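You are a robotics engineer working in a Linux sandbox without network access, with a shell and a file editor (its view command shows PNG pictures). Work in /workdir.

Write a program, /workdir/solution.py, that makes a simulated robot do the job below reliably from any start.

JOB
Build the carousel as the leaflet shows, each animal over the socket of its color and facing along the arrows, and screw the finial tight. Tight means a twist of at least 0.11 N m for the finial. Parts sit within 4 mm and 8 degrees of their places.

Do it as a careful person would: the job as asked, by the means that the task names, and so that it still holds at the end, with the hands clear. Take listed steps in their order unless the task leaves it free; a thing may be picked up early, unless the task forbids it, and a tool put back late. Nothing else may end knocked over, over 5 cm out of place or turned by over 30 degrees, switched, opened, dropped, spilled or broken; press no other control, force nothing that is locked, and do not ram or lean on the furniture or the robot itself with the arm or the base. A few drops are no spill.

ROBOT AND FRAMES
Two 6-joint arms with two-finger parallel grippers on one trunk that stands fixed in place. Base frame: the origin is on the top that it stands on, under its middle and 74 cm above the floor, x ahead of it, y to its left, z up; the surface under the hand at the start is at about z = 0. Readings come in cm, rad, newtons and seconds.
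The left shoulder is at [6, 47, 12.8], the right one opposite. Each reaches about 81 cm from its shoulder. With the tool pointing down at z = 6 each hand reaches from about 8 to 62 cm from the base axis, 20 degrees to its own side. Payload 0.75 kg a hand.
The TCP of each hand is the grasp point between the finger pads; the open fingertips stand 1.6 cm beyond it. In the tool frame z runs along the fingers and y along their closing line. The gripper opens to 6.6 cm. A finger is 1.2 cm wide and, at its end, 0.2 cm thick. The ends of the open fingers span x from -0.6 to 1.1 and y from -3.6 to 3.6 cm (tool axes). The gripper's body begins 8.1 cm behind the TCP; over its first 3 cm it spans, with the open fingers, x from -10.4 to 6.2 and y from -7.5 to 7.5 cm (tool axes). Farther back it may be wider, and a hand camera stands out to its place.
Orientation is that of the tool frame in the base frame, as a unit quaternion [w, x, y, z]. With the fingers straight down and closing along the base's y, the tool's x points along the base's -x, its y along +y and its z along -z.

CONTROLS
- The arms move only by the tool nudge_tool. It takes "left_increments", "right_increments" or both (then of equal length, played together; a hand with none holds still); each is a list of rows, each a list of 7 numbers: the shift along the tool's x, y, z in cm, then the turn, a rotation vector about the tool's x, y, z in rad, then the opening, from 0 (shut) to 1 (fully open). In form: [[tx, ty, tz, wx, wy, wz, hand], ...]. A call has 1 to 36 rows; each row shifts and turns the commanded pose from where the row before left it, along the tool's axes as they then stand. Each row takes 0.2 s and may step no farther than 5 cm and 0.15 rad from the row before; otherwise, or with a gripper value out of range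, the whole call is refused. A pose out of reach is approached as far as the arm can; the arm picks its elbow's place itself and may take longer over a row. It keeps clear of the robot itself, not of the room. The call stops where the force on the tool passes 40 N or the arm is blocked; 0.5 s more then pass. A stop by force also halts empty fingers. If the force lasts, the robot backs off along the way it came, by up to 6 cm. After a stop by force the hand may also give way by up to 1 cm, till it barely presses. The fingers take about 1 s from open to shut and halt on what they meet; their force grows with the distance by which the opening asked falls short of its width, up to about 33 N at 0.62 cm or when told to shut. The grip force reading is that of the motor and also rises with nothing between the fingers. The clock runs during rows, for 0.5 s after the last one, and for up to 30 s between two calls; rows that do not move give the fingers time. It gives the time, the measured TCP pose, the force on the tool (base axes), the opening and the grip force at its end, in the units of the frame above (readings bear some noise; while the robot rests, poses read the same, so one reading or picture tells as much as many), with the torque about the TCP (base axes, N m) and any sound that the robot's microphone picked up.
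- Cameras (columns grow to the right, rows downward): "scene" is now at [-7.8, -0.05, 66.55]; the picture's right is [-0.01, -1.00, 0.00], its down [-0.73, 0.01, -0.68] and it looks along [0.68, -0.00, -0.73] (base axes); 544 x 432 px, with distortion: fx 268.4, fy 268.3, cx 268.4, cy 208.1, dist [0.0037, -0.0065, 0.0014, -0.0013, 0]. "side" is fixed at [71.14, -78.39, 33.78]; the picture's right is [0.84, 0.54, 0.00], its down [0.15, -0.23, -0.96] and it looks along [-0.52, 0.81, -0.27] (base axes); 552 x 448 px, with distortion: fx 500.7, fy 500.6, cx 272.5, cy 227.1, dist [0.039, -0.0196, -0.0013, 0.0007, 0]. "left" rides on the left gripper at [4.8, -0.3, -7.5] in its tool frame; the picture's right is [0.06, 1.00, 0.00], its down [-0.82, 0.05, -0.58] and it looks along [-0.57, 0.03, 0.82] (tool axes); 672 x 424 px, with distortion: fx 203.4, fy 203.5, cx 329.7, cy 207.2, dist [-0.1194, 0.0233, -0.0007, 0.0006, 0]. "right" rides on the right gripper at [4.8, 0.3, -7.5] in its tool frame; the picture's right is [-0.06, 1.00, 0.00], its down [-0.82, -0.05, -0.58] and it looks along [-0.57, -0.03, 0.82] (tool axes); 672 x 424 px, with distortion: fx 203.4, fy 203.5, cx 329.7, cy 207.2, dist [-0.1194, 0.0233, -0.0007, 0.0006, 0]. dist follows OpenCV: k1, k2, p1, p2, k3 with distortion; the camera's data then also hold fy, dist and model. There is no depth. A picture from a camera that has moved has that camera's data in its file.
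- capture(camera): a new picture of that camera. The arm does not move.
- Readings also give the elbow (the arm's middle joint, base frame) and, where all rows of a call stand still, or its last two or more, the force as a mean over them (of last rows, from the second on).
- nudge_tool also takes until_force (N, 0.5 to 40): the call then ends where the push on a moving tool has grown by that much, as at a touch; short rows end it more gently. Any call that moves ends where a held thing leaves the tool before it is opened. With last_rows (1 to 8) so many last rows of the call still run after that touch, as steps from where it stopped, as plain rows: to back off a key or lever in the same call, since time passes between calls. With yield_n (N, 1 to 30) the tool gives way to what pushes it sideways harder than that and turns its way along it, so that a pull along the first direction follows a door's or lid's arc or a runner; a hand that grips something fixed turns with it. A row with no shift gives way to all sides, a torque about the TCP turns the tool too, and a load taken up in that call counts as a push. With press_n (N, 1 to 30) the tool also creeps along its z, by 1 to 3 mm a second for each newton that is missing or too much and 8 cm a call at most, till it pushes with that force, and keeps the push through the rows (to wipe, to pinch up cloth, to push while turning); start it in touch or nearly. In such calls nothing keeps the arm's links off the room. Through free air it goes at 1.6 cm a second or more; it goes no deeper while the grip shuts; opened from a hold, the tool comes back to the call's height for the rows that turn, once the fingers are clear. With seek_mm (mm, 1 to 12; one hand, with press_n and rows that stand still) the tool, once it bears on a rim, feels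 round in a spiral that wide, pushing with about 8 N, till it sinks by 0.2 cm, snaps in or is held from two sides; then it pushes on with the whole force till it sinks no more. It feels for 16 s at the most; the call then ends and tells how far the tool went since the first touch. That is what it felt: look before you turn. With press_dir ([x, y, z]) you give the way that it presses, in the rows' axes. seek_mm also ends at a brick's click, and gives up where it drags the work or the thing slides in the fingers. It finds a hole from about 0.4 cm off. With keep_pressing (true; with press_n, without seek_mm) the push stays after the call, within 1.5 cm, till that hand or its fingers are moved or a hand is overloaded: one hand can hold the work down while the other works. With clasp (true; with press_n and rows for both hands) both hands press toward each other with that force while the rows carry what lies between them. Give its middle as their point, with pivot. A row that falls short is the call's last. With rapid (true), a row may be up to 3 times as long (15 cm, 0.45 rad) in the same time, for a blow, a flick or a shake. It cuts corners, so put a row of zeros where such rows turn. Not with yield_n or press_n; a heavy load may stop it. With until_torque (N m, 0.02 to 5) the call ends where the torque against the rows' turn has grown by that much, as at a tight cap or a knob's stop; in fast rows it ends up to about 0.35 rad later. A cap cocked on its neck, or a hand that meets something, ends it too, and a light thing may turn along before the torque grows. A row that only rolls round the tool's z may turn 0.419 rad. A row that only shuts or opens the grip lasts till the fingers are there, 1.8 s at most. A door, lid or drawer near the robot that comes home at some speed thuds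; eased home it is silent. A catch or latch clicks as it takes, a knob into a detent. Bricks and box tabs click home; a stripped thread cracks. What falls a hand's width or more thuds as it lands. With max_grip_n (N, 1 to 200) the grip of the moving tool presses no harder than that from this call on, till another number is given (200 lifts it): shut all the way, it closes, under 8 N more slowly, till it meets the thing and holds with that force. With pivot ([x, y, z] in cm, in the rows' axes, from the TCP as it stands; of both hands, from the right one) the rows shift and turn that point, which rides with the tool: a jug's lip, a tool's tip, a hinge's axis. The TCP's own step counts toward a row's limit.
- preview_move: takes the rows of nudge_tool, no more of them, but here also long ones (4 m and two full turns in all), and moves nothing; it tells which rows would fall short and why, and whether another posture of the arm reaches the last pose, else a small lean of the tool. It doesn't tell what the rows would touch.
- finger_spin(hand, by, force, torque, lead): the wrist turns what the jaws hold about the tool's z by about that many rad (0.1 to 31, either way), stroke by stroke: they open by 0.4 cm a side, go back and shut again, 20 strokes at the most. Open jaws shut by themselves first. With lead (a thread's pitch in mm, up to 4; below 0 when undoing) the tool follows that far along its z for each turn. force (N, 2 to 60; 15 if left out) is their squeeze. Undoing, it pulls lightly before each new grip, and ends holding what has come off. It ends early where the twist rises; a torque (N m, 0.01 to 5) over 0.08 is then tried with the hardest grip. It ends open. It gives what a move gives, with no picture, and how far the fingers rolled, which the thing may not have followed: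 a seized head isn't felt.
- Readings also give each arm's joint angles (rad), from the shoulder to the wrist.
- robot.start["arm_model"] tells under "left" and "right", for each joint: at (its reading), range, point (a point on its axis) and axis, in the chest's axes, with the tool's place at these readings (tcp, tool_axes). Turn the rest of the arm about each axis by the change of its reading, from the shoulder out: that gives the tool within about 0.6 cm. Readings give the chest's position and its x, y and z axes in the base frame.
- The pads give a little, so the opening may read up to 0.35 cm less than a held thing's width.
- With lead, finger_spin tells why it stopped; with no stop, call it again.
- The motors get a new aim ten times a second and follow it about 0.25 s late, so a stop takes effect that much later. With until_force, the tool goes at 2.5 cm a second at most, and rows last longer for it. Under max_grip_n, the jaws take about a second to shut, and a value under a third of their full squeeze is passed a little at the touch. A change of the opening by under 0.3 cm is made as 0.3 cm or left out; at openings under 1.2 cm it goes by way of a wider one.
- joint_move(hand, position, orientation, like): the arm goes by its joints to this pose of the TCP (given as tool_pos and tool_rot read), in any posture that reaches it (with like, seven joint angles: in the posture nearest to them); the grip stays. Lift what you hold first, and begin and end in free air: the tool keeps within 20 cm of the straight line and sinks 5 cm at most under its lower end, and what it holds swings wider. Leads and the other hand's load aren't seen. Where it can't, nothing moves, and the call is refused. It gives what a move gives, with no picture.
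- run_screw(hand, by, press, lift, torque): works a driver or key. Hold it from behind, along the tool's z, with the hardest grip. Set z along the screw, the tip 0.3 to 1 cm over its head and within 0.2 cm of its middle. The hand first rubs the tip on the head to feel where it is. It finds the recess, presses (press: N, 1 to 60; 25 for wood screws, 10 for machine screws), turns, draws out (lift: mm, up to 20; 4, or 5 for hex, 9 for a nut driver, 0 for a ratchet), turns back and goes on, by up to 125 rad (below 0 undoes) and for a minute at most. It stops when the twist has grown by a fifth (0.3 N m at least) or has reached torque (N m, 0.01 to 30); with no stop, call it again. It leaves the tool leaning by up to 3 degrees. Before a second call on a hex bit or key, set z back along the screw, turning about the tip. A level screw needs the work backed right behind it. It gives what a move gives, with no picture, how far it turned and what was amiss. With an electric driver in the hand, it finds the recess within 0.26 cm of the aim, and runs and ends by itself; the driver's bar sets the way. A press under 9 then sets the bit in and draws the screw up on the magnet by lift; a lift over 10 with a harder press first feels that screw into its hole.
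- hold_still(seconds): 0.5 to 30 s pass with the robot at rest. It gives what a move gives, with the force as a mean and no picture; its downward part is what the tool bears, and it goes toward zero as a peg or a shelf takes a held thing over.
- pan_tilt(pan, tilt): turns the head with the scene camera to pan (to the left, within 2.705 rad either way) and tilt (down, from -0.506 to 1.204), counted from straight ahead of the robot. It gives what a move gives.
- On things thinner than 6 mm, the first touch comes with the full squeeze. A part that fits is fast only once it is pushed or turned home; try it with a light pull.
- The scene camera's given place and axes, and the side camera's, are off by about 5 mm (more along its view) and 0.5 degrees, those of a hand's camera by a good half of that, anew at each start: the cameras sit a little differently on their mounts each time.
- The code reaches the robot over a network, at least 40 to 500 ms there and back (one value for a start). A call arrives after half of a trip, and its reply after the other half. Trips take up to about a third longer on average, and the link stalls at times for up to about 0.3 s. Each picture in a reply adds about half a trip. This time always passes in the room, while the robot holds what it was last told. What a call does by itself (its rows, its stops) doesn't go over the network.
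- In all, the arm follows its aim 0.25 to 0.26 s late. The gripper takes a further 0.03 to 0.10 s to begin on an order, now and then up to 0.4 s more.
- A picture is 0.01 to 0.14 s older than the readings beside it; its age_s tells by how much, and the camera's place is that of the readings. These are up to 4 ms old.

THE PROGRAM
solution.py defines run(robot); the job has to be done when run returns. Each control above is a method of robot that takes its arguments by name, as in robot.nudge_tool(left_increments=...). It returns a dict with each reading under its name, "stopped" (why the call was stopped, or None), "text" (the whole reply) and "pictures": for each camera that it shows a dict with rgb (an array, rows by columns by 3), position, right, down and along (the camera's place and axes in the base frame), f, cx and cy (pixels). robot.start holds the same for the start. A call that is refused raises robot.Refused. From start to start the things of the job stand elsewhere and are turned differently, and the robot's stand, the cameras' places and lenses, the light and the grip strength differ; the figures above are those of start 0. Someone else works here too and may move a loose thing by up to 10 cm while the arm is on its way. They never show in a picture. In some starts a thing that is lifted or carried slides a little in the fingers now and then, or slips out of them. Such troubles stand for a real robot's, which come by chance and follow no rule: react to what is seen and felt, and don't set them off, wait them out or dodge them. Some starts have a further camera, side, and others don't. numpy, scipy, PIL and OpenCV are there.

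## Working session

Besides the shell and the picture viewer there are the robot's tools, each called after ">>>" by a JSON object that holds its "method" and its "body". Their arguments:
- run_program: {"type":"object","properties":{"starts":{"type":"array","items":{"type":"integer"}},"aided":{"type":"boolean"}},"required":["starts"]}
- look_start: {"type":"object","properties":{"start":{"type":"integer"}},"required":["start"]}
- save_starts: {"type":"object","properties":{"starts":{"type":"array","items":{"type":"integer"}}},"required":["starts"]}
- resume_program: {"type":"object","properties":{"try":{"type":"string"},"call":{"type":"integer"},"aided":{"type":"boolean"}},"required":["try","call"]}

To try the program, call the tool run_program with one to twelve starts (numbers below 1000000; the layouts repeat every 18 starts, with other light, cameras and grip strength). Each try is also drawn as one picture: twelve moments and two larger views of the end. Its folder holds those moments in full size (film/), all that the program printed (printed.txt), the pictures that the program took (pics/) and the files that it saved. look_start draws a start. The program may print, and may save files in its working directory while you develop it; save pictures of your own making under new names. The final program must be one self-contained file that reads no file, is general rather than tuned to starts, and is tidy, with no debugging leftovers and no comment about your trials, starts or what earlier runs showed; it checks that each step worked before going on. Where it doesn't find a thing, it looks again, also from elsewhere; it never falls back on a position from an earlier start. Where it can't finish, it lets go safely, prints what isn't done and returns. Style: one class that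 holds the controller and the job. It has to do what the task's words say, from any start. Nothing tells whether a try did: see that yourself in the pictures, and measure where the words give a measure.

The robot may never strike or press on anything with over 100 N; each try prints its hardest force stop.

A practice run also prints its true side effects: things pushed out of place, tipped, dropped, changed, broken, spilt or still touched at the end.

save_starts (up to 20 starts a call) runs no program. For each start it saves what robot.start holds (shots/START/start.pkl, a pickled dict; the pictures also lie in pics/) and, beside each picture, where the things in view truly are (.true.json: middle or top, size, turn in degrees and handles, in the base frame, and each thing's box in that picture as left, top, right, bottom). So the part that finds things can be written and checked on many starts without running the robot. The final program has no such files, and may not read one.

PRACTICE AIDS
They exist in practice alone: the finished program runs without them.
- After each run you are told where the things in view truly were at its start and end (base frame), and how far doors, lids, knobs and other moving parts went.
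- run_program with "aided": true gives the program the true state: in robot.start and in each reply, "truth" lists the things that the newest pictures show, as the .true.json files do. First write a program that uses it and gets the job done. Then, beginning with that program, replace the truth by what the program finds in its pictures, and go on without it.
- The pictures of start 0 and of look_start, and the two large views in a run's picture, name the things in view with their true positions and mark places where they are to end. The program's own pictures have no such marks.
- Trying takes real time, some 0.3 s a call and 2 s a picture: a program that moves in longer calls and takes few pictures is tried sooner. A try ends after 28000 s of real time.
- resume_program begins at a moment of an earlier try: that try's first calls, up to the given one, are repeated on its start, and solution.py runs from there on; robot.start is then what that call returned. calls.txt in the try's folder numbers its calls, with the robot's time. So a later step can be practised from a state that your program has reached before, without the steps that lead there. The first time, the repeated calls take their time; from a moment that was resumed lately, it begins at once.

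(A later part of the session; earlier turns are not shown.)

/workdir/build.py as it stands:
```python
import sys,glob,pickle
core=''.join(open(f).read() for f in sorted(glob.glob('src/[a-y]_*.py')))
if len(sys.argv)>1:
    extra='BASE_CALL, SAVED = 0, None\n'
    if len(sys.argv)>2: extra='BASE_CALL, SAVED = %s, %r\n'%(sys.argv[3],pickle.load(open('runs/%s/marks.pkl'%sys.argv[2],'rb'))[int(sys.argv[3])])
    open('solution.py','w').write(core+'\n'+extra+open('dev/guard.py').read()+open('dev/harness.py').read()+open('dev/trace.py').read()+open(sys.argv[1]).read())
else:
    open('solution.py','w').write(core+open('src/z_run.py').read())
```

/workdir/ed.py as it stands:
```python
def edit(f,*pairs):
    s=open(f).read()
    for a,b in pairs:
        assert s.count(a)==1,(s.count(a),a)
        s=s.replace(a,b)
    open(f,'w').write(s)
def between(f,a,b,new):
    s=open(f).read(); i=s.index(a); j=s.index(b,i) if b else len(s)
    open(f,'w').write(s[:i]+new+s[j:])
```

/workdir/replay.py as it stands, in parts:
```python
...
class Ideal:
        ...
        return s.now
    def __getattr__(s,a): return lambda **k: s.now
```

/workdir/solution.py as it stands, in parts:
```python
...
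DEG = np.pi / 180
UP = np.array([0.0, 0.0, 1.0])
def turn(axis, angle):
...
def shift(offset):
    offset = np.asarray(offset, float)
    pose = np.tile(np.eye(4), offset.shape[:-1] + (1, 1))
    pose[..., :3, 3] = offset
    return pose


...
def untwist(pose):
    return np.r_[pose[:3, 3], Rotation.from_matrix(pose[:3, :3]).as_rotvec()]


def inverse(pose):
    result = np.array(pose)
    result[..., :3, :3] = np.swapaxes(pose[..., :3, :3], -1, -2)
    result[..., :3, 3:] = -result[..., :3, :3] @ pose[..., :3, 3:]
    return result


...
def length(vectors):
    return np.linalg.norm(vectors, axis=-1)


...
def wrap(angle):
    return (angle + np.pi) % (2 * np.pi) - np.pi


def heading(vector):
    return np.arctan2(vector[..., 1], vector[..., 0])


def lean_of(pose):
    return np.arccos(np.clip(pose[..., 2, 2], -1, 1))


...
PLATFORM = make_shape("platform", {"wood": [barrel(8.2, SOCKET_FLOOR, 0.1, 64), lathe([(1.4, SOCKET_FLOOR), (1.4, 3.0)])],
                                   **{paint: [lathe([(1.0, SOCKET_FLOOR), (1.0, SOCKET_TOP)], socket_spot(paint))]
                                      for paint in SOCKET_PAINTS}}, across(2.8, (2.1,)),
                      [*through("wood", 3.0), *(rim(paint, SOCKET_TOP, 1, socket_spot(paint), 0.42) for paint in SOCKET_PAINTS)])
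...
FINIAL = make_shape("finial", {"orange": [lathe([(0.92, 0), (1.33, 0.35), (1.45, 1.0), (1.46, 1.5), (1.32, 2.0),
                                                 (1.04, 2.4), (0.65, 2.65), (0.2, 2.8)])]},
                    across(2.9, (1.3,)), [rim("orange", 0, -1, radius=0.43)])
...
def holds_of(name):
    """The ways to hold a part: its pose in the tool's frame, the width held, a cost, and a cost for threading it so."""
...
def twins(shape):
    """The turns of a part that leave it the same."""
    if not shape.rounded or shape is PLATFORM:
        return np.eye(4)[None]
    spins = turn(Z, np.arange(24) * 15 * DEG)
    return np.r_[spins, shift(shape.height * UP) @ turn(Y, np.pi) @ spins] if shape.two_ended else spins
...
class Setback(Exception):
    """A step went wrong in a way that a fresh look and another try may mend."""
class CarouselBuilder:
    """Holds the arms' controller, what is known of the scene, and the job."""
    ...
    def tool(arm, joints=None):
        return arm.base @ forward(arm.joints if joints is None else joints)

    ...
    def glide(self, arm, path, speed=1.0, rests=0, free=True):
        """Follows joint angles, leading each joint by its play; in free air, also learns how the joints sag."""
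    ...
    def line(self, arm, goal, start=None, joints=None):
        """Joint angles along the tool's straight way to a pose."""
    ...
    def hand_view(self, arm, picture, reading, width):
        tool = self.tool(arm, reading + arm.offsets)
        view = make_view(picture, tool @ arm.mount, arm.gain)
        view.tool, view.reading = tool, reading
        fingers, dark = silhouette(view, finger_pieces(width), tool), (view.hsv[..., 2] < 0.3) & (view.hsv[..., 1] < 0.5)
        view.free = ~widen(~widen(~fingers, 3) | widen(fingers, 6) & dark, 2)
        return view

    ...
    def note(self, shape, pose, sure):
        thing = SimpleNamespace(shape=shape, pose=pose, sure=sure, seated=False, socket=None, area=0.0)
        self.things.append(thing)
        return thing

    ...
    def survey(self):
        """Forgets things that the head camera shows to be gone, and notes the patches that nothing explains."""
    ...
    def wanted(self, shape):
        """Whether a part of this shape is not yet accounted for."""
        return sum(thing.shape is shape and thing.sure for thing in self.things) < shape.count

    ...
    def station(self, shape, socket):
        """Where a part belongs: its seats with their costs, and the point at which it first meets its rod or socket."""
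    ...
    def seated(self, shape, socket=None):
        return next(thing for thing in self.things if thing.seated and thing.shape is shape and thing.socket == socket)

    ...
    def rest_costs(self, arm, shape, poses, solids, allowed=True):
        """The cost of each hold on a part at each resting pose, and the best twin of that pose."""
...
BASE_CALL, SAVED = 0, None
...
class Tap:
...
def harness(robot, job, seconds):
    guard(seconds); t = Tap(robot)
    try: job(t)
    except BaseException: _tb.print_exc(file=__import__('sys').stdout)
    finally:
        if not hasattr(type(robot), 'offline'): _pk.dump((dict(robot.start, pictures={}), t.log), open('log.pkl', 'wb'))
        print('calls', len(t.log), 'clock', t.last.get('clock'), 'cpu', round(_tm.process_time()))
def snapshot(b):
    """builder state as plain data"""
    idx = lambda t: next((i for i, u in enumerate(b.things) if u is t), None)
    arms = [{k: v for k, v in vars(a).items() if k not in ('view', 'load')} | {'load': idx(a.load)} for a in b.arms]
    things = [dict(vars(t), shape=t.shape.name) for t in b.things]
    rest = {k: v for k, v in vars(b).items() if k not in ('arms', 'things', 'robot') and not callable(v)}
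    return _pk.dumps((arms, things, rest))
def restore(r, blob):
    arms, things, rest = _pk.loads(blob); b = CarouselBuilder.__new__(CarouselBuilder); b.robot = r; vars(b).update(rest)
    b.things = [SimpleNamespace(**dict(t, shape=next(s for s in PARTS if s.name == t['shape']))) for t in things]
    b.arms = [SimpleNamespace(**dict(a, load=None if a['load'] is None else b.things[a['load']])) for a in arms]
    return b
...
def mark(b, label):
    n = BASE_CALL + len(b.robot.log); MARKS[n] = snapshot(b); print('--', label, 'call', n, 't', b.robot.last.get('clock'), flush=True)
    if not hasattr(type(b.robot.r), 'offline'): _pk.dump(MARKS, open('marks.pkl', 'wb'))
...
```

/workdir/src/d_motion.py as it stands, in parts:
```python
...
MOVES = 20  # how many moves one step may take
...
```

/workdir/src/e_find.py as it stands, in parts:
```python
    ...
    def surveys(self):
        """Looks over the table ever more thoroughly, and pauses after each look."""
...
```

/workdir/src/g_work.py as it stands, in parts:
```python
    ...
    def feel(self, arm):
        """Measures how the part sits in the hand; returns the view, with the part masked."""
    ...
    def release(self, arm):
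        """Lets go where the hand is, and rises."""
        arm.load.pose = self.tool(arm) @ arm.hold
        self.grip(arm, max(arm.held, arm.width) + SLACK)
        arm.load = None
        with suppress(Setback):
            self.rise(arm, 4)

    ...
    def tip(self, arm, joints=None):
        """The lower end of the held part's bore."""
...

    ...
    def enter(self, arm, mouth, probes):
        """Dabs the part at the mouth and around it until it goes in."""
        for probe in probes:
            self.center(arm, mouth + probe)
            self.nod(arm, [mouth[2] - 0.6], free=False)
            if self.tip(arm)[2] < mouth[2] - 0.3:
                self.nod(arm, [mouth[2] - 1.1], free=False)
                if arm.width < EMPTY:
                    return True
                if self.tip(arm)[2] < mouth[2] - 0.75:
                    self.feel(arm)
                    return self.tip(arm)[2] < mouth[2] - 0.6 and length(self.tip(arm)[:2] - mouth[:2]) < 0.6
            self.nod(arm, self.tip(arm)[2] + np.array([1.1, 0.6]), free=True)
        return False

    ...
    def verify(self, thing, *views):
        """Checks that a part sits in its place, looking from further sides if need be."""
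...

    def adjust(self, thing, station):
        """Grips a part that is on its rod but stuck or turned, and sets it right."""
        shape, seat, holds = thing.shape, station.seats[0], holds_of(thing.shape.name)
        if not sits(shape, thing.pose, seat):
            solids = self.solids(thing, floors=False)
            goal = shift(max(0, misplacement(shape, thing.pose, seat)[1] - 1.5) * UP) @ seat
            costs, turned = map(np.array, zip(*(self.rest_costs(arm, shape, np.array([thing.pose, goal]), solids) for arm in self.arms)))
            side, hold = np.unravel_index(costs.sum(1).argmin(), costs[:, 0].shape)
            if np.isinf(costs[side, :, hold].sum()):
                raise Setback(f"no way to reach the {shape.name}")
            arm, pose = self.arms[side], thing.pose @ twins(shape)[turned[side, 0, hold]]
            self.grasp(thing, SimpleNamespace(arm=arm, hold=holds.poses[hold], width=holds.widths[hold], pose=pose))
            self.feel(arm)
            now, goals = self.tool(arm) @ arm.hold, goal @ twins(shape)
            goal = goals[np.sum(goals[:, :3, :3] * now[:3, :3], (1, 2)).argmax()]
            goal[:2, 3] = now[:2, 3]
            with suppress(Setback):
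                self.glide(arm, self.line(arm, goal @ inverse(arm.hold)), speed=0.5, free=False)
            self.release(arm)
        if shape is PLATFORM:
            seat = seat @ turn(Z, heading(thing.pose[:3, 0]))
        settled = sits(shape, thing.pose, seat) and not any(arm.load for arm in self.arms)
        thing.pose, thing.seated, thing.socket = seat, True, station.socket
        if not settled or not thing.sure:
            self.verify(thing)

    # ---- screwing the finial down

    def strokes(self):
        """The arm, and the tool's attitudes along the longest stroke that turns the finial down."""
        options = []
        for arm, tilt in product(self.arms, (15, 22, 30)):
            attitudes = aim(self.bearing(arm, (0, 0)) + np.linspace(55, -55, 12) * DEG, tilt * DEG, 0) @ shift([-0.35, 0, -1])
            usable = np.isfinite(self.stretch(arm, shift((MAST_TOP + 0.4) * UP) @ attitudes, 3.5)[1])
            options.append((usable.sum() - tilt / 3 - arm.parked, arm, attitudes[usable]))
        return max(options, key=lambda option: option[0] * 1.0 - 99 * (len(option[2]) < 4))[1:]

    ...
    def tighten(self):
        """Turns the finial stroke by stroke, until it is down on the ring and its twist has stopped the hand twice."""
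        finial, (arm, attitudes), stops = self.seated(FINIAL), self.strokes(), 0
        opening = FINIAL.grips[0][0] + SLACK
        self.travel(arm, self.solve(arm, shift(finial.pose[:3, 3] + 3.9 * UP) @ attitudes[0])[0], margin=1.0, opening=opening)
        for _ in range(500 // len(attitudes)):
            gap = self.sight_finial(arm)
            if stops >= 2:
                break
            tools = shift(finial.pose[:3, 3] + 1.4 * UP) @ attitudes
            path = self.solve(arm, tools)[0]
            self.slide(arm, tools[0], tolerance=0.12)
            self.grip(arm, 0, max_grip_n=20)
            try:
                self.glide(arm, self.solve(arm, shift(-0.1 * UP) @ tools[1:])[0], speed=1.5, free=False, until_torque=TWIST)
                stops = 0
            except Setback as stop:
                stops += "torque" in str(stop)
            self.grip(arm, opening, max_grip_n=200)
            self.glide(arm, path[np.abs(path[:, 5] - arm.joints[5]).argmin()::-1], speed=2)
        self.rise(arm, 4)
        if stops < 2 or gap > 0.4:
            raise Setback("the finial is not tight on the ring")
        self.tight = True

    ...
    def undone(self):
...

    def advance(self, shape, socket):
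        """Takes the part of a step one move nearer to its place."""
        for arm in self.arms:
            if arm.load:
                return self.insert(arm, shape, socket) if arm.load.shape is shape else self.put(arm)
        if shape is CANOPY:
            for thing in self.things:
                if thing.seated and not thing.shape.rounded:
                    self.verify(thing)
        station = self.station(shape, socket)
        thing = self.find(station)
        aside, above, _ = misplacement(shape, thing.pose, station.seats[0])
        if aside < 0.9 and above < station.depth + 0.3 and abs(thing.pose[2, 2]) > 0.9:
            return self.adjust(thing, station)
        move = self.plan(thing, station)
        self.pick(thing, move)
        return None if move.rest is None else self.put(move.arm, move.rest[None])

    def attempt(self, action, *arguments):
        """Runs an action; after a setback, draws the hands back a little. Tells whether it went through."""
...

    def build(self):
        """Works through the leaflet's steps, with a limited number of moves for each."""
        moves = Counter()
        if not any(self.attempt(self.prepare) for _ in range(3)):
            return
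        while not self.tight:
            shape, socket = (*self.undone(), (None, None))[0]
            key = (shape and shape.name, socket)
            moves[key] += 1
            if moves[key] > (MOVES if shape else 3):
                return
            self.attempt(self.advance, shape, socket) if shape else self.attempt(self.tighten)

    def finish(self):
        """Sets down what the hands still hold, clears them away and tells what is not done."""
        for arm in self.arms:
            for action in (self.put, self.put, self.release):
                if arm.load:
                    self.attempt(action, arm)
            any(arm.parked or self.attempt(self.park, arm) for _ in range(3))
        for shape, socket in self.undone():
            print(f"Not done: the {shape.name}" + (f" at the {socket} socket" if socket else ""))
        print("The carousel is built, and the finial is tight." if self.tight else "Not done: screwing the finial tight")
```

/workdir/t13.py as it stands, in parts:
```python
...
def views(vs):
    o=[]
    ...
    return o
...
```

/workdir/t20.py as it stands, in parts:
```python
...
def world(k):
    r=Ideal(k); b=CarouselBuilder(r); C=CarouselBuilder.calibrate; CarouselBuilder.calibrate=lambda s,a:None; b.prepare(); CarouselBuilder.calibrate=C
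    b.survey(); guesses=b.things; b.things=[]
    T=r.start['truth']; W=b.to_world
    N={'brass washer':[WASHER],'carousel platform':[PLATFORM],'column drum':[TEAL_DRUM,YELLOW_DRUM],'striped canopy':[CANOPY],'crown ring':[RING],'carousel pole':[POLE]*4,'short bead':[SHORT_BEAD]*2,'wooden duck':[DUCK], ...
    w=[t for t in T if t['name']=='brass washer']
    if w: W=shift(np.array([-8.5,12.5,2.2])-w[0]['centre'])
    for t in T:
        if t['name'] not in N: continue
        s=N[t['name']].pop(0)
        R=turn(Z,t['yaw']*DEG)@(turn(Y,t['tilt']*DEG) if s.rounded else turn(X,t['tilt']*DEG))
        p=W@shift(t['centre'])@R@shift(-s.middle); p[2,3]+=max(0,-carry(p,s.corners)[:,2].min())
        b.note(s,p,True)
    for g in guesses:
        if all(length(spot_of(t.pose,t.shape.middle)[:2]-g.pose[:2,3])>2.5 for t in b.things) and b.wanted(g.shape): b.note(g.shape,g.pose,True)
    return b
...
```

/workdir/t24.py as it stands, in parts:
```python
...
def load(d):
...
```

```bash
cd /workdir && python3 - <<'E'
from ed import *
f='src/g_work.py'
between(f,'    def adjust(self','    # ---- screwing','''    def adjust(self, thing, station):
        """Accepts a part that is found on its rod; if it is stuck or turned there, sets it right first."""
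        shape, seat = thing.shape, station.seats[0]
        if shape is PLATFORM or shape is FINIAL:
            seat = shift([0, 0, thing.pose[2, 3] if shape is FINIAL else seat[2, 3]]) @ turn(Z, heading(thing.pose[:3, 0]))
        amiss = not sits(shape, thing.pose, seat)
        if amiss:
            self.straighten(thing, shift(max(0, misplacement(shape, thing.pose, seat)[1] - 1.5) * UP) @ seat)
        thing.pose, thing.seated, thing.socket = seat, True, station.socket
        if amiss:
            self.verify(thing)

    def straighten(self, thing, goal):
        """Grips a part and moves it along and about its rod to a pose."""
        shape, holds, solids = thing.shape, holds_of(thing.shape.name), self.solids(thing, floors=False)
        costs, turned = map(np.array, zip(*(self.rest_costs(arm, shape, np.array([thing.pose, goal]), solids) for arm in self.arms)))
        side, hold = np.unravel_index(costs.sum(1).argmin(), costs[:, 0].shape)
        if np.isinf(costs[side, :, hold].sum()):
            raise Setback(f"no way to reach the {shape.name}")
        arm, pose = self.arms[side], thing.pose @ twins(shape)[turned[side, 0, hold]]
        self.grasp(thing, SimpleNamespace(arm=arm, hold=holds.poses[hold], width=holds.widths[hold], pose=pose))
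        with suppress(Setback):
            self.feel(arm)
            now, goals = self.tool(arm) @ arm.hold, goal @ twins(shape)
            goal = goals[np.sum(goals[:, :3, :3] * now[:3, :3], (1, 2)).argmax()]
            goal[:2, 3] = now[:2, 3]
            self.glide(arm, self.line(arm, goal @ inverse(arm.hold)), speed=0.5, free=False)
        self.release(arm)

''')
edit(f,('''        arm.load.pose = self.tool(arm) @ arm.hold
        self.grip''','''        if arm.load:
            arm.load.pose = self.tool(arm) @ arm.hold
        self.grip'''),
('''                    return self.tip(arm)[2] < mouth[2] - 0.6 and length(self.tip(arm)[:2] - mouth[:2]) < 0.6
''','''                    way, lean = self.tip(arm) - mouth, lean_of(self.tool(arm) @ arm.hold)
                    return way[2] < -0.6 and length(way[:2]) < 0.7 and lean < 12 * DEG
'''),
('shift(-0.1 * UP) @ tools[1:]','shift(-0.2 * UP) @ tools[1:]'),
('''        aside, above, _ = misplacement(shape, thing.pose, station.seats[0])
        if aside < 0.9 and above < station.depth + 0.3 and abs(thing.pose[2, 2]) > 0.9:
''','''        aside, above, _ = misplacement(shape, thing.pose, station.seats[0])
        if aside < 0.9 and -0.6 < above < station.depth + 0.4 and abs(thing.pose[2, 2]) > (0.99 if shape is FINIAL else 0.9):
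'''),
('''        return max(options, key=lambda option: option[0] * 1.0 - 99 * (len(option[2]) < 4))[1:]''','''        return max(options, key=lambda option: (len(option[2]) > 3, option[0]))[1:]'''))
between(f,'    def build(self):',None,'''    def build(self):
        """Works through the leaflet's steps, with a limited number of moves for each."""
        moves = Counter()
        if not any(self.attempt(self.prepare) for _ in range(3)):
            return
        while not self.tight and max(moves.values(), default=0) < MOVES:
            if steps := self.undone():
                shape, socket = steps[0]
                moves[shape.name, socket] += 1
                self.attempt(self.advance, shape, socket)
            else:
                moves["tightening"] += MOVES / 4
                self.attempt(self.tighten)

    def finish(self):
        """Sets down what the hands still hold, clears them away and tells what is not done."""
        for arm in self.arms:
            for action in (self.put, self.put, self.release):
                if arm.load:
                    self.attempt(action, arm)
        for arm in self.arms * 3:
            if not arm.parked:
                self.attempt(self.park, arm)
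        for shape, socket in self.undone():
            print(f"Not done: the {shape.name}" + (f" at the {socket} socket" if socket else ""))
        print("The carousel is built, and the finial is tight." if self.tight else "Not done: screwing the finial tight")
''')
E
cat > dev/trace.py <<'E'
# ---- tracing
RAW = dict(vars(CarouselBuilder))
def _wrap(name, after, before=None):
    f = getattr(CarouselBuilder, name)
    def g(b, *a, **k):
        x = before(b, *a, **k) if before else None
        r = f(b, *a, **k)
        if after: after(b, r, x, *a, **k)
        return r
    setattr(CarouselBuilder, name, g)
_f = lambda v, d=1: '[' + ' '.join('%.*f' % (d, x) for x in v) + ']'
_K = np.array([10, 10, 10, 57.3, 57.3, 57.3])
_c = lambda b: BASE_CALL + len(b.robot.log)
_LOG = []
_print = print
def log(*a):
    s = ' '.join(map(str, a)); _LOG.append(s)
    if OFFLINE: _print(s, flush=True)
    else: open('trace.txt', 'a').write(s + '\n')
OFFLINE = False
def print(*a, **k):
    log(*a)
    if not OFFLINE and not str(a[0]).startswith('--'): _print(*a, **k)
def _pads(h, h0): P = shift([0.35, 0, 1]); return _f(untwist(inverse(P) @ h @ inverse(h0) @ P) * _K)
_wrap('plan', lambda b, m, x, th, st: log(' plan', m.arm.name, 'cost %.1f w %.1f' % (m.cost, m.width), 'tilt %.0f' % (180 - lean_of(m.hold) / DEG), 'at', _f(th.pose[:3, 3]), 'lean %.0f' % (lean_of(th.pose) / DEG), '' if m.rest is None else 'rest ' + _f(m.rest[:3, 3])))
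_wrap('feel', lambda b, v, h0, arm: log('  feel', _c(b), _pads(arm.hold, h0), 'sh %.2f w %.2f' % (arm.share, arm.width)), lambda b, arm: arm.hold)
_wrap('sight_mouth', lambda b, r, x, v, st: log('  mouth', _f((r[0] - st.mouth) * 10), 'sh %.2f' % r[1]))
_wrap('examine', lambda b, r, x, t: log(' examine', _c(b), x, '->', t.shape.name if r else None, _f(t.pose[:3, 3]), 'lean %.0f' % (lean_of(t.pose) / DEG)), lambda b, t: t.shape.name)
_wrap('survey', lambda b, r, x, v, reg: v.focal[0] < 240 and log(' sweep', _c(b)))
_yaw = lambda b: np.r_[heading(b.seated(PLATFORM).pose[:3, 0]) / DEG, b.seated(PLATFORM).pose[:2, 3] * 10]
_wrap('track_platform', lambda b, r, y0, v: log('  platform', _f(_yaw(b)), 'JUMP' * int(abs(wrap((_yaw(b) - y0)[0] * DEG)) > 5 * DEG)), lambda b, v: _yaw(b))
_M = {}
for _n in ('enter', 'catch_thread'):
    _wrap(_n, lambda b, r, x, arm, mouth, probes: log('  enter', r, ' '.join(_M['log'])), lambda b, arm, mouth, probes: _M.update(mouth=mouth, log=[]))
_wrap('nod', lambda b, r, x, arm, h, free: free or _M['log'].append(_f((b.tip(arm) - _M['mouth']) * 10)))
_wrap('release', None, lambda b, arm: log('  release', _c(b), _f(b.tip(arm), 2), 'F', _f(b.robot.last[arm.name + '_force'], 0)))
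_wrap('straighten', None, lambda b, t, g: print(' straighten', t.shape.name, _c(b), _f(untwist(inverse(g) @ t.pose) * _K)))
_wrap('sight_finial', lambda b, r, x, arm: log('  finial', _c(b), _f(b.seated(FINIAL).pose[:3, 3], 2), 'gap %.2f' % r, 'Tz %.2f' % _M.get('tz', 0)))
_wrap('play', None, lambda b, arm, c, **k: _M.update(tz=b.robot.last[arm.name + '_torque'][2]) if k.get('max_grip_n') == 200 else None)
_wrap('anchor', lambda b, r, x, arm: log('  anchor', _c(b), x, 'adrift' * arm.adrift), lambda b, arm: (b.robot.last.get('stopped') or '')[:70])
_wrap('advance', None, lambda b, s, k: mark(b, s.name + ' ' + str(k)))
_wrap('tighten', None, lambda b: mark(b, 'tighten'))
_fp, _cv = fit_pose, coverage
def fit_pose(views, shape, pose, spread, *a, **k):
    r = _fp(views, shape, pose, spread, *a, **k)
    if list(spread) == [0.2, 0.2, 0.3, 0.02, 0.02, 0.15]: log('  verify', shape.name, _f(untwist(inverse(pose) @ r[0]) * _K), 'sh %.2f' % r[1], 'cov', _f(_cv(views[0], shape, r[0]), 2))
    return r
E
cat > dev/e20.py <<'E'
def job(r):
    if SAVED:
        b = restore(r, SAVED); b.prepare = lambda: None
        vars(b).setdefault('shunned', []); vars(b).setdefault('tight', False)
        for a in b.arms:
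            if not hasattr(a, 'adrift'): a.adrift = True
        b.read(r.start)
    else: b = CarouselBuilder(r)
    try: b.build()
    finally: mark(b, 'end'); b.finish()
def run(robot): harness(robot, job, 4500)
E
cat > t21.py <<'E'
# dry run of the dev job with faked vision
import solution as S, sys
from t20 import *
S.OFFLINE=len(sys.argv)>2
b=world(int(sys.argv[1])); r=S.Tap(b.robot); b.robot=r
if not b.wanted(FINIAL): pass
else: b.note(FINIAL,shift([-10,-12,1.2]),True)
S.fit_pose=lambda views,shape,pose,*a,**k:(pose,1.0); S.coverage=lambda *a:(1,1); S.turn_to_sockets=lambda v,p:p; CarouselBuilder.track_platform=lambda *a,**k:None
CarouselBuilder.survey=lambda s,v,r:None; CarouselBuilder.examine=lambda s,t:True; CarouselBuilder.head_view=lambda s:None
def look(s,arm):
    arm.view=s.hand_view(arm,r.start['pictures'][arm.name],arm.reading,arm.width)
    return arm.view
CarouselBuilder.look=look
rd=CarouselBuilder.read; G=CarouselBuilder.grasp; W={}
def grasp(s,t,m): W[m.arm.name]=m.width; G(s,t,m)
def read(s,x):
    rd(s,x)
    for a in s.arms: a.width=max(a.width,W.get(a.name,0))
    return x
CarouselBuilder.grasp=grasp; CarouselBuilder.read=read
CT=CarouselBuilder.catch_thread
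CarouselBuilder.catch_thread=lambda s,a,m,p:(CT(s,a,m,p[:1]),True)[1]
S.SAVED=snapshot(b); S.job(r); print(len(r.log),r.r.rows*.2+len(r.log)*.7)
E
python3 - <<'E'
from ed import *
edit('replay.py',("    def __getattr__(s,a): return lambda **k: s.now","""    def joint_move(s,hand,position,orientation,like=None):
        s.now=dict(s.now); s.now[hand+'_tool_pos']=position; s.now[hand+'_tool_rot']=orientation; return s.now
    def __getattr__(s,a): return lambda **k: s.now"""))
edit('t20.py',('b.survey(); guesses','next(b.surveys()); guesses'))
E
python3 build.py dev/e20.py && timeout 550 python3 t21.py 0 v | cut -c1-150 | grep -v -e feel -e verify -e mouth -e finial\ [0-9] | tail -120; rm -f trace.txt
```

```text
Traceback (most recent call last):
  File "/workdir/t21.py", line 5, in <module>
    b=world(int(sys.argv[1])); r=S.Tap(b.robot); b.robot=r
  File "/workdir/t20.py", line 6, in world
    r=Ideal(k); b=CarouselBuilder(r); C=CarouselBuilder.calibrate; CarouselBuilder.calibrate=lambda s,a:None; b.prepare(); CarouselBuilder.calibrate=C
                                                                                                              ~~~~~~~~~^^
  File "/workdir/solution.py", line 1059, in prepare
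    self.slide(arm, shift([-3, 0, 32 - self.tool(arm)[2, 3]]) @ self.tool(arm), speed=4)
    ~~~~~~~~~~^^^^^^^^^^^^^^^^^^^^^^^^^^^^^^^^^^^^^^^^^^^^^^^^^^^^^^^^^^^^^^^^^^^^^^^^^^
  File "/workdir/solution.py", line 874, in slide
    self.glide(arm, self.line(arm, goal), speed)
    ~~~~~~~~~~^^^^^^^^^^^^^^^^^^^^^^^^^^^^^^^^^^
  File "/workdir/solution.py", line 850, in glide
    self.anchor(arm)
    ~~~~~~~~~~~^^^^^
  File "/workdir/solution.py", line 1825, in g
    x = before(b, *a, **k) if before else None
        ~~~~~~^^^^^^^^^^^^
  File "/workdir/solution.py", line 1859, in <lambda>
    _wrap('anchor', lambda b, r, x, arm: log('  anchor', _c(b), x, 'adrift' * arm.adrift), lambda b, arm: (b.robot.last.get('stopped') or '')[:70])
                                                                                                           ^^^^^^^^^^^^^^^^
AttributeError: 'function' object has no attribute 'get'
```

```bash
cd /workdir && sed -i 's/r=Ideal(k); b=CarouselBuilder(r);/r=Tap(Ideal(k)); b=CarouselBuilder(r);/' t20.py && sed -i 's/r=S.Tap(b.robot); b.robot=r/r=b.robot/' t21.py && timeout 550 python3 t21.py 0 v | cut -c1-150 | grep -v -e feel -e verify -e mouth -e finial\ [0-9] -e enter -e release| tail -70; rm -f trace.txt
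```

```text
-- washer None call 22 t 0.0
-- platform None call 42 t 0.0
 plan left cost 2.7 w 2.8 tilt 45 at [9.0 22.0 1.2] lean 0 
-- platform None call 47 t 0.0
-- teal drum None call 68 t 0.0
 plan left cost 2.4 w 3.0 tilt 45 at [17.3 -2.6 1.2] lean 0 
-- teal drum None call 81 t 0.0
-- yellow drum None call 98 t 0.0
 plan left cost 1.8 w 3.0 tilt 45 at [15.4 -7.1 1.2] lean 0 
-- yellow drum None call 112 t 0.0
-- pole blue call 129 t 0.0
 plan left cost 0.9 w 0.8 tilt 45 at [-5.5 36.5 1.2] lean 0 
-- pole blue call 142 t 0.0
-- pole pink call 160 t 0.0
 plan left cost 1.0 w 0.8 tilt 45 at [0.5 36.5 1.2] lean 0 
-- pole pink call 165 t 0.0
-- pole green call 184 t 0.0
 plan left cost 1.0 w 0.8 tilt 45 at [6.5 36.5 1.2] lean 0 
-- pole green call 198 t 0.0
-- pole yellow call 213 t 0.0
 plan left cost 0.9 w 0.8 tilt 45 at [12.5 36.5 1.2] lean 0 
-- pole yellow call 227 t 0.0
-- short bead yellow call 245 t 0.0
 plan right cost 4.5 w 1.9 tilt 45 at [-10.2 -28.2 1.2] lean 0 
-- short bead yellow call 259 t 0.0
-- short bead pink call 279 t 0.0
 plan right cost 2.3 w 1.9 tilt 15 at [12.3 -40.6 1.2] lean 0 
-- short bead pink call 284 t 0.0
-- long bead green call 302 t 0.0
 plan left cost 1.7 w 1.9 tilt 38 at [-13.4 -11.5 0.0] lean 0 
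-- long bead green call 316 t 0.0
-- long bead blue call 337 t 0.0
 plan right cost 1.8 w 1.9 tilt 15 at [19.9 -23.5 0.0] lean 0 
-- long bead blue call 351 t 0.0
-- rabbit pink call 368 t 0.0
 plan left cost 2.0 w 1.6 tilt 38 at [-9.9 34.8 1.3] lean 0 
-- rabbit pink call 383 t 0.0
-- duck yellow call 397 t 0.0
 plan right cost 7.3 w 1.6 tilt 0 at [-1.9 -39.7 1.2] lean 0 rest [-19.0 -8.0 0.0]
-- duck yellow call 420 t 0.0
 plan left cost 1.5 w 1.6 tilt 38 at [-19.0 -8.0 0.0] lean 0 
-- duck yellow call 434 t 0.0
-- snail green call 453 t 0.0
 plan right cost 7.0 w 1.6 tilt 0 at [-13.7 -41.7 0.0] lean 0 rest [-19.1 -8.1 0.0]
-- snail green call 472 t 0.0
 plan left cost 1.2 w 1.6 tilt 38 at [-19.1 -8.1 0.0] lean 0 
-- snail green call 486 t 0.0
-- whale blue call 504 t 0.0
 plan left cost 1.6 w 1.6 tilt 30 at [-5.0 25.5 1.3] lean 0 
-- whale blue call 517 t 0.0
-- canopy None call 535 t 0.0
 plan right cost 1.2 w 2.6 tilt 45 at [6.2 -21.2 1.2] lean 0 
-- canopy None call 554 t 0.0
-- crown ring None call 574 t 0.0
 plan right cost 2.5 w 2.8 tilt 38 at [20.3 -35.3 0.7] lean 37 
-- crown ring None call 587 t 0.0
-- finial None call 605 t 0.0
 plan left cost 2.4 w 2.9 tilt 15 at [-10.7 -17.1 1.2] lean 0 
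-- finial None call 619 t 0.0
-- tighten call 644 t 0.0
Setback: the finial is not tight on the ring
-- tighten call 1016 t 0.0
Setback: the finial is not tight on the ring
-- tighten call 1388 t 0.0
Setback: the finial is not tight on the ring
-- tighten call 1760 t 0.0
Setback: the finial is not tight on the ring
-- end call 2132 t 0.0
Not done: screwing the finial tight
2133 3696.1
```

>>> {"method": "run_program", "body": {"starts": [0,4,9,3,12,16], "aided": true}}

```text
start 0: the program ran to its end; ended at 4055 s after 1993 calls; force stops 1, the hardest at 40 N; side effects: none; picture: runs/022_start0/film.png
truly, at the start (base frame, cm): brass washer middle [26.0, 17.0, 2.2], turned -90.0 degrees; carousel platform middle [43.5, 26.5, 2.7], turned -70.0 degrees; column drum middle [51.8, 1.9, 3.0], turned 95.0 degrees; column drum middle [49.9, -2.6, 3.0], turned 5.0 degrees; striped canopy middle [40.7, -16.7, 3.3], turned 7.0 degrees; crown ring middle [54.5, -30.6, 1.2], turned 152.0 degrees; carousel pole middle [29.0, 41.0, 5.8], turned -90.0 degrees; short bead middle [24.3, -23.7, 1.8], turned -170.0 degrees; wooden duck middle [32.6, -35.2, 3.1], turned -50.0 degrees; carousel pole middle [35.0, 41.0, 5.8], turned -90.0 degrees; long bead middle [21.1, -7.0, 1.4], turned 125.0 degrees; wooden whale middle [29.5, 30.0, 2.8], turned 101.0 degrees; carousel pole middle [41.0, 41.0, 5.8], turned -90.0 degrees; short bead middle [46.8, -36.1, 1.8], turned -2.0 degrees; wooden rabbit middle [24.6, 39.3, 3.2], turned 97.0 degrees; carousel pole middle [47.0, 41.0, 5.8], turned -90.0 degrees
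truly, at the end (base frame, cm): brass washer middle [34.4, 4.6, 3.6], turned -171.0 degrees; carousel platform middle [34.4, 4.6, 5.3], turned -114.0 degrees; column drum middle [34.4, 4.6, 8.6], turned -154.0 degrees; column drum middle [34.4, 4.6, 12.2], turned 50.0 degrees; striped canopy middle [35.4, -12.5, 3.3], turned -29.0 degrees; crown ring middle [54.6, -30.6, 1.1], turned 153.0 degrees; carousel pole middle [32.1, -0.7, 9.2], turned -58.0 degrees; short bead middle [29.1, 6.9, 6.6], turned 171.0 degrees; wooden duck middle [32.6, -35.3, 3.1], turned -50.0 degrees; carousel pole middle [39.7, 2.3, 9.2], turned -88.0 degrees; long bead middle [21.1, -7.0, 1.4], turned 125.0 degrees; wooden whale middle [29.5, 30.0, 2.8], turned 101.0 degrees; carousel pole middle [36.8, 9.9, 9.2], turned -174.0 degrees; short bead middle [29.1, 6.8, 7.8], turned 155.0 degrees; wooden rabbit middle [24.6, 39.3, 3.2], turned 97.0 degrees; carousel pole middle [29.1, 6.8, 9.2], turned 45.0 degrees
Setback: the teal drum is no longer where it was
Setback: the short bead does not show in its place
Setback: the short bead does not show in its place
Setback: the short bead is no longer where it was
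Setback: the right arm stopped: stopped in row 10 (right hand): the force on the tool passed its limit at 40 N (the readings are from after the stop); the commanded pose is now the measured one
Setback: the short bead is no longer where it was
Setback: the short bead is no longer where it was
Setback: the short bead is no longer where it was
Setback: the short bead is no longer where it was
Setback: the short bead is no longer where it was
Setback: the short bead is no longer where it was
Setback: the short bead is no longer where it was
Setback: the short bead is no longer where it was
Setback: the short bead is no longer where it was
Setback: the short bead is no longer where it was
Setback: the left arm stopped: stopped in row 9 (left hand): the held thing left the tool; the commanded pose is now the measured one
Setback: the short bead has slipped out of the hand
Setback: the short bead is not in view
Setback: the short bead is not in view
Not done: the short bead at the yellow socket
Not done: the short bead at the pink socket
Not done: the long bead at the green socket
Not done: the long bead at the blue socket
Not done: the rabbit at the pink socket
Not done: the duck at the yellow socket
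Not done: the snail at the green socket
Not done: the whale at the blue socket
Not done: the canopy
Not done: the crown ring
Not done: the finial
Not done: screwing the finial tight
calls 1993 clock 4054.5 cpu 161

start 4: the program ran to its end; ended at 3277 s after 1767 calls; force stops 0; side effects: none; picture: runs/022_start4/film.png
truly, at the start (base frame, cm): brass washer middle [26.0, 17.0, 2.2], turned -90.0 degrees; carousel platform middle [43.5, 26.5, 2.7], turned -70.0 degrees; column drum middle [51.5, 1.5, 3.0], turned 163.0 degrees; column drum middle [49.2, 9.0, 3.0], turned -90.0 degrees; striped canopy middle [43.5, -17.5, 3.3], turned -90.0 degrees; crown ring middle [42.8, -32.8, 1.8], turned 177.0 degrees; carousel pole middle [29.0, 41.0, 5.8], turned -90.0 degrees; short bead middle [18.0, -9.4, 0.6], turned 19.0 degrees; wooden duck middle [30.7, -28.0, 3.1], turned 24.0 degrees; carousel pole middle [35.0, 41.0, 5.8], turned -90.0 degrees; long bead middle [26.2, -20.3, 2.6], turned 179.0 degrees; wooden whale middle [18.0, 14.6, 1.6], turned -119.0 degrees; carousel pole middle [41.0, 41.0, 5.8], turned -90.0 degrees; short bead middle [37.7, -29.3, 1.8], turned 21.0 degrees; wooden rabbit middle [26.3, 50.2, 0.8], turned -177.0 degrees; carousel pole middle [47.0, 41.0, 5.8], turned -90.0 degrees
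truly, at the end (base frame, cm): brass washer middle [34.6, 4.2, 3.6], turned 173.0 degrees; carousel platform middle [34.6, 4.2, 5.3], turned -180.0 degrees; column drum middle [34.6, 4.2, 8.6], turned -118.0 degrees; column drum middle [34.6, 4.2, 12.2], turned -59.0 degrees; striped canopy middle [44.9, -16.1, 3.3], turned -90.0 degrees; crown ring middle [42.8, -32.8, 1.8], turned 177.0 degrees; carousel pole middle [28.8, 4.2, 9.2], turned 165.0 degrees; short bead middle [34.6, 10.0, 6.6], turned 24.0 degrees; wooden duck middle [30.7, -28.0, 3.1], turned 24.0 degrees; carousel pole middle [34.6, -1.6, 9.2], turned -151.0 degrees; long bead middle [26.2, -20.3, 2.6], turned 179.0 degrees; wooden whale middle [18.0, 14.6, 1.6], turned -119.0 degrees; carousel pole middle [40.4, 4.3, 9.2], turned -103.0 degrees; short bead middle [34.6, 9.9, 7.8], turned -39.0 degrees; wooden rabbit middle [26.3, 50.2, 0.8], turned -177.0 degrees; carousel pole middle [34.6, 9.9, 9.2], turned -23.0 degrees
Setback: the teal drum does not go in
Setback: the teal drum does not go in
Setback: the teal drum does not go in
Setback: the teal drum does not go in
Setback: the short bead does not show in its place
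Setback: the short bead does not show in its place
Setback: the short bead is no longer where it was
Setback: the short bead is not in view
Setback: the short bead is not in view
Setback: the short bead is not in view
Setback: the short bead is not in view
Setback: the short bead is not in view
Setback: the short bead is not in view
Setback: the short bead is not in view
Setback: the short bead is not in view
Setback: the short bead is not in view
Setback: the short bead is not in view
Setback: the short bead is not in view
Setback: the short bead is not in view
Setback: the short bead is not in view
Setback: the short bead is not in view
Setback: the short bead is not in view
Not done: the short bead at the yellow socket
Not done: the short bead at the pink socket
Not done: the long bead at the green socket
Not done: the long bead at the blue socket
Not done: the rabbit at the pink socket
Not done: the duck at the yellow socket
Not done: the snail at the green socket
Not done: the whale at the blue socket
Not done: the canopy
Not done: the crown ring
Not done: the finial
Not done: screwing the finial tight
calls 1767 clock 3276.8 cpu 115

start 9: the program ran to its end; ended at 2351 s after 1339 calls; force stops 0; side effects: none; picture: runs/022_start9/film.png
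truly, at the start (base frame, cm): brass washer middle [21.0, 12.0, 2.2], turned -90.0 degrees; carousel platform middle [38.5, 21.5, 2.7], turned -70.0 degrees; column drum middle [46.9, -7.2, 3.0], turned 162.0 degrees; column drum middle [44.1, 5.4, 3.0], turned -90.0 degrees; striped canopy middle [38.5, -22.5, 3.3], turned -90.0 degrees; crown ring middle [46.4, -40.3, 1.8], turned 48.0 degrees; carousel pole middle [24.0, 36.0, 5.8], turned -90.0 degrees; short bead middle [15.1, -9.9, 0.6], turned -91.0 degrees; wooden duck middle [28.6, -38.3, 3.1], turned -117.0 degrees; carousel pole middle [30.0, 36.0, 5.8], turned -90.0 degrees; long bead middle [17.7, -5.7, 2.6], turned -118.0 degrees; wooden whale middle [15.2, 1.8, 1.6], turned -52.0 degrees; carousel pole middle [36.0, 36.0, 5.8], turned -90.0 degrees; short bead middle [40.9, -33.9, 1.8], turned 91.0 degrees; wooden rabbit middle [21.7, 32.0, 3.2], turned 16.0 degrees; carousel pole middle [42.0, 36.0, 5.8], turned -90.0 degrees
truly, at the end (base frame, cm): brass washer middle [29.6, -0.5, 3.6], turned -25.0 degrees; carousel platform middle [29.6, -0.5, 5.3], turned 179.0 degrees; column drum middle [29.6, -0.5, 8.6], turned 164.0 degrees; column drum middle [29.6, -0.5, 12.2], turned -74.0 degrees; striped canopy middle [38.5, -22.5, 3.3], turned -90.0 degrees; crown ring middle [46.4, -40.3, 1.8], turned 48.0 degrees; carousel pole middle [23.8, -0.4, 9.2], turned -1.0 degrees; short bead middle [29.7, 5.3, 6.6], turned -7.0 degrees; wooden duck middle [28.6, -38.3, 3.1], turned -117.0 degrees; carousel pole middle [29.6, -6.1, 9.2], turned 23.0 degrees; long bead middle [17.7, -5.7, 2.6], turned -118.0 degrees; wooden whale middle [15.2, 1.8, 1.6], turned -52.0 degrees; carousel pole middle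 [35.4, -0.6, 9.2], turned -86.0 degrees; short bead middle [29.6, -6.2, 6.6], turned 91.0 degrees; wooden rabbit middle [21.7, 32.0, 3.2], turned 16.0 degrees; carousel pole middle [29.7, 5.3, 9.2], turned -28.0 degrees
Setback: the short bead does not show in its place
Setback: the short bead does not show in its place
Setback: the short bead is not in view
Setback: the short bead is not in view
Setback: the short bead is not in view
Setback: the short bead is not in view
Setback: the short bead is not in view
Setback: the short bead is not in view
Setback: the short bead is not in view
Setback: the short bead is not in view
Setback: the short bead is not in view
Setback: the short bead is not in view
Setback: the short bead is not in view
Setback: the short bead does not show in its place
Setback: the short bead does not show in its place
Setback: the short bead is not in view
Setback: the short bead is not in view
Setback: the short bead is not in view
Not done: the short bead at the pink socket
Not done: the long bead at the green socket
Not done: the long bead at the blue socket
Not done: the rabbit at the pink socket
Not done: the duck at the yellow socket
Not done: the snail at the green socket
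Not done: the whale at the blue socket
Not done: the canopy
Not done: the crown ring
Not done: the finial
Not done: screwing the finial tight
calls 1339 clock 2350.8 cpu 104

start 3: the program ran to its end; ended at 1467 s after 843 calls; force stops 3, the hardest at 43 N; side effects: none; picture: runs/022_start3/film.png
truly, at the start (base frame, cm): brass washer middle [26.0, 17.0, 2.2], turned -90.0 degrees; carousel platform middle [42.1, 25.1, 2.7], turned 93.0 degrees; column drum middle [52.3, -4.6, 3.0], turned 87.0 degrees; column drum middle [48.5, 3.5, 3.0], turned -96.0 degrees; striped canopy middle [43.5, -17.5, 3.3], turned -90.0 degrees; crown ring middle [46.9, -32.5, 1.8], turned -18.0 degrees; carousel pole middle [29.0, 41.0, 5.8], turned -90.0 degrees; short bead middle [16.9, -30.9, 0.6], turned 179.0 degrees; wooden duck middle [31.0, -30.1, 3.1], turned 169.0 degrees; carousel pole middle [35.0, 41.0, 5.8], turned -90.0 degrees; long bead middle [22.8, -27.3, 2.6], turned -139.0 degrees; wooden whale middle [20.8, -1.9, 1.6], turned 71.0 degrees; carousel pole middle [41.0, 41.0, 5.8], turned -90.0 degrees; short bead middle [41.9, -34.0, 1.8], turned -19.0 degrees; wooden rabbit middle [19.2, 41.1, 2.0], turned -133.0 degrees; carousel pole middle [47.0, 41.0, 5.8], turned -90.0 degrees
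truly, at the end (base frame, cm): brass washer middle [34.5, 4.4, 3.6], turned -10.0 degrees; carousel platform middle [34.5, 4.4, 5.3], turned -5.0 degrees; column drum middle [34.5, 4.4, 8.6], turned 112.0 degrees; column drum middle [34.5, 4.4, 12.2], turned -61.0 degrees; striped canopy middle [43.5, -17.5, 3.3], turned -90.0 degrees; crown ring middle [46.9, -32.5, 1.8], turned -18.0 degrees; carousel pole middle [40.3, 3.9, 9.2], turned 99.0 degrees; short bead middle [9.5, -10.7, 0.6], turned -13.0 degrees; wooden duck middle [31.1, -30.1, 3.1], turned 169.0 degrees; carousel pole middle [35.0, 10.2, 9.2], turned -12.0 degrees; long bead middle [22.8, -27.3, 2.6], turned -139.0 degrees; wooden whale middle [20.8, -1.9, 1.6], turned 71.0 degrees; carousel pole middle [28.8, 4.9, 9.2], turned -34.0 degrees; short bead middle [41.9, -34.0, 1.8], turned -19.0 degrees; wooden rabbit middle [19.2, 41.1, 2.0], turned -133.0 degrees; carousel pole middle [34.0, -1.3, 9.2], turned -147.0 degrees
Setback: the short bead does not show in its place
Setback: the short bead does not go in
Setback: the short bead does not go in
Setback: the short bead does not go in
Setback: the short bead does not go in
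Setback: the short bead does not show in its place
Setback: the short bead is no longer where it was
Setback: the short bead does not go in
Setback: the short bead does not go in
Setback: the short bead does not go in
Setback: the short bead does not go in
Setback: the right arm stopped: stopped in row 1 (right hand): the force on the tool passed its limit at 40 N (the readings are from after the stop); the commanded pose is now the measured one
Setback: the right arm stopped: stopped in row 1 (right hand): the force on the tool passed its limit at 41 N (the readings are from after the stop); the commanded pose is now the measured one
Not done: the short bead at the yellow socket
Not done: the short bead at the pink socket
Not done: the long bead at the green socket
Not done: the long bead at the blue socket
Not done: the rabbit at the pink socket
Not done: the duck at the yellow socket
Not done: the snail at the green socket
Not done: the whale at the blue socket
Not done: the canopy
Not done: the crown ring
Not done: the finial
Not done: screwing the finial tight
calls 843 clock 1467.2 cpu 48

start 12: the program ran to its end; ended at 3408 s after 1754 calls; force stops 1, the hardest at 40 N; side effects: none; picture: runs/022_start12/film.png
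truly, at the start (base frame, cm): brass washer middle [26.0, 17.0, 2.2], turned -90.0 degrees; carousel platform middle [40.2, 26.5, 2.7], turned -83.0 degrees; column drum middle [46.7, 4.0, 3.0], turned 52.0 degrees; column drum middle [47.5, 9.8, 3.0], turned -157.0 degrees; striped canopy middle [43.5, -17.5, 3.3], turned -90.0 degrees; crown ring middle [49.2, -34.7, 1.8], turned 22.0 degrees; carousel pole middle [29.0, 41.0, 5.8], turned -90.0 degrees; short bead middle [23.4, -30.8, 1.8], turned -177.0 degrees; wooden duck middle [21.0, -20.2, 2.5], turned -36.0 degrees; carousel pole middle [35.0, 41.0, 5.8], turned -90.0 degrees; long bead middle [16.8, -14.8, 1.4], turned 52.0 degrees; wooden whale middle [18.6, 28.3, 1.6], turned -89.0 degrees; carousel pole middle [41.0, 41.0, 5.8], turned -90.0 degrees; short bead middle [38.1, -32.0, 1.8], turned -90.0 degrees; wooden rabbit middle [18.8, 10.5, 2.0], turned 128.0 degrees; carousel pole middle [47.0, 41.0, 5.8], turned -90.0 degrees
truly, at the end (base frame, cm): brass washer middle [34.6, 4.3, 3.6], turned 116.0 degrees; carousel platform middle [34.6, 4.4, 5.3], turned 3.0 degrees; column drum middle [34.6, 4.4, 8.6], turned 121.0 degrees; column drum middle [34.6, 4.4, 12.2], turned -96.0 degrees; striped canopy middle [41.3, -16.8, 3.3], turned -92.0 degrees; crown ring middle [49.2, -34.7, 1.8], turned 22.0 degrees; carousel pole middle [40.4, 4.7, 9.2], turned 107.0 degrees; short bead middle [34.9, -1.3, 6.6], turned -26.0 degrees; wooden duck middle [21.0, -20.2, 2.5], turned -36.0 degrees; carousel pole middle [34.2, 10.1, 9.2], turned -99.0 degrees; long bead middle [16.8, -14.8, 1.4], turned 52.0 degrees; wooden whale middle [18.6, 28.3, 1.6], turned -89.0 degrees; carousel pole middle [28.8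, 4.0, 9.2], turned -27.0 degrees; short bead middle [34.9, -1.3, 7.8], turned -171.0 degrees; wooden rabbit middle [18.8, 10.5, 2.0], turned 128.0 degrees; carousel pole middle [34.9, -1.4, 9.2], turned -129.0 degrees
Setback: the platform does not go in
Setback: the teal drum does not go in
Setback: the short bead does not show in its place
Setback: the short bead does not show in its place
Setback: the right arm stopped: stopped in row 22 (right hand): the force on the tool passed its limit at 40 N (the readings are from after the stop); the commanded pose is now the measured one
Setback: the short bead is not in view
Setback: the short bead is not in view
Setback: the short bead is not in view
Setback: the short bead is not in view
Setback: the short bead is not in view
Setback: the short bead is not in view
Setback: the short bead is not in view
Setback: the short bead is not in view
Setback: the short bead is not in view
Setback: the short bead is not in view
Setback: the short bead is not in view
Setback: the short bead is not in view
Setback: the short bead is not in view
Setback: the short bead is not in view
Setback: the short bead is not in view
Not done: the short bead at the yellow socket
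Not done: the short bead at the pink socket
Not done: the long bead at the green socket
Not done: the long bead at the blue socket
Not done: the rabbit at the pink socket
Not done: the duck at the yellow socket
Not done: the snail at the green socket
Not done: the whale at the blue socket
Not done: the canopy
Not done: the crown ring
Not done: the finial
Not done: screwing the finial tight
calls 1754 clock 3407.5 cpu 124

start 16: the program ran to its end; ended at 3246 s after 1722 calls; force stops 0; side effects: none; picture: runs/022_start16/film.png
truly, at the start (base frame, cm): brass washer middle [26.0, 17.0, 2.2], turned -90.0 degrees; carousel platform middle [43.5, 26.5, 2.7], turned -70.0 degrees; column drum middle [49.2, 0.0, 3.0], turned -90.0 degrees; column drum middle [49.0, 5.9, 3.0], turned -130.0 degrees; striped canopy middle [43.5, -17.5, 3.3], turned -90.0 degrees; crown ring middle [44.4, -38.3, 1.2], turned 16.0 degrees; carousel pole middle [29.0, 41.0, 5.8], turned -90.0 degrees; short bead middle [18.0, -36.1, 0.6], turned 10.0 degrees; wooden duck middle [19.8, -9.3, 1.9], turned -179.0 degrees; carousel pole middle [35.0, 41.0, 5.8], turned -90.0 degrees; long bead middle [24.2, -30.9, 2.6], turned -62.0 degrees; wooden whale middle [17.4, 29.3, 1.6], turned -25.0 degrees; carousel pole middle [41.0, 41.0, 5.8], turned -90.0 degrees; short bead middle [38.9, -35.9, 1.8], turned -62.0 degrees; wooden rabbit middle [25.7, 24.0, 3.2], turned -111.0 degrees; carousel pole middle [47.0, 41.0, 5.8], turned -90.0 degrees
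truly, at the end (base frame, cm): brass washer middle [34.5, 4.2, 3.6], turned 173.0 degrees; carousel platform middle [34.5, 4.2, 5.3], turned -179.0 degrees; column drum middle [34.5, 4.2, 8.6], turned -53.0 degrees; column drum middle [34.5, 4.2, 12.2], turned -53.0 degrees; striped canopy middle [45.8, -16.4, 3.3], turned -91.0 degrees; crown ring middle [44.4, -38.3, 1.2], turned 16.0 degrees; carousel pole middle [28.7, 4.1, 9.2], turned 179.0 degrees; short bead middle [34.4, 10.0, 6.6], turned -172.0 degrees; wooden duck middle [19.8, -9.3, 1.9], turned -179.0 degrees; carousel pole middle [34.5, -1.6, 9.2], turned 1.0 degrees; long bead middle [24.2, -30.9, 2.6], turned -62.0 degrees; wooden whale middle [17.4, 29.3, 1.6], turned -25.0 degrees; carousel pole middle [40.3, 4.2, 9.2], turned -103.0 degrees; short bead middle [34.4, 10.1, 7.8], turned -93.0 degrees; wooden rabbit middle [25.7, 24.0, 3.2], turned -111.0 degrees; carousel pole middle [34.4, 10.0, 9.2], turned 121.0 degrees
Setback: the teal drum does not go in
Setback: the pole does not go in
Setback: the short bead does not show in its place
Setback: the short bead does not show in its place
Setback: the short bead is no longer where it was
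Setback: the short bead is not in view
Setback: the short bead is not in view
Setback: the short bead is not in view
Setback: the short bead is not in view
Setback: the short bead is not in view
Setback: the short bead is not in view
Setback: the short bead is not in view
Setback: the short bead is not in view
Setback: the short bead is not in view
Setback: the short bead is not in view
Setback: the short bead is not in view
Setback: the short bead is not in view
Setback: the short bead is not in view
Setback: the short bead is not in view
Setback: the short bead is not in view
Not done: the short bead at the yellow socket
Not done: the short bead at the pink socket
Not done: the long bead at the green socket
Not done: the long bead at the blue socket
Not done: the rabbit at the pink socket
Not done: the duck at the yellow socket
Not done: the snail at the green socket
Not done: the whale at the blue socket
Not done: the canopy
Not done: the crown ring
Not done: the finial
Not done: screwing the finial tight
calls 1722 clock 3246.4 cpu 127
```

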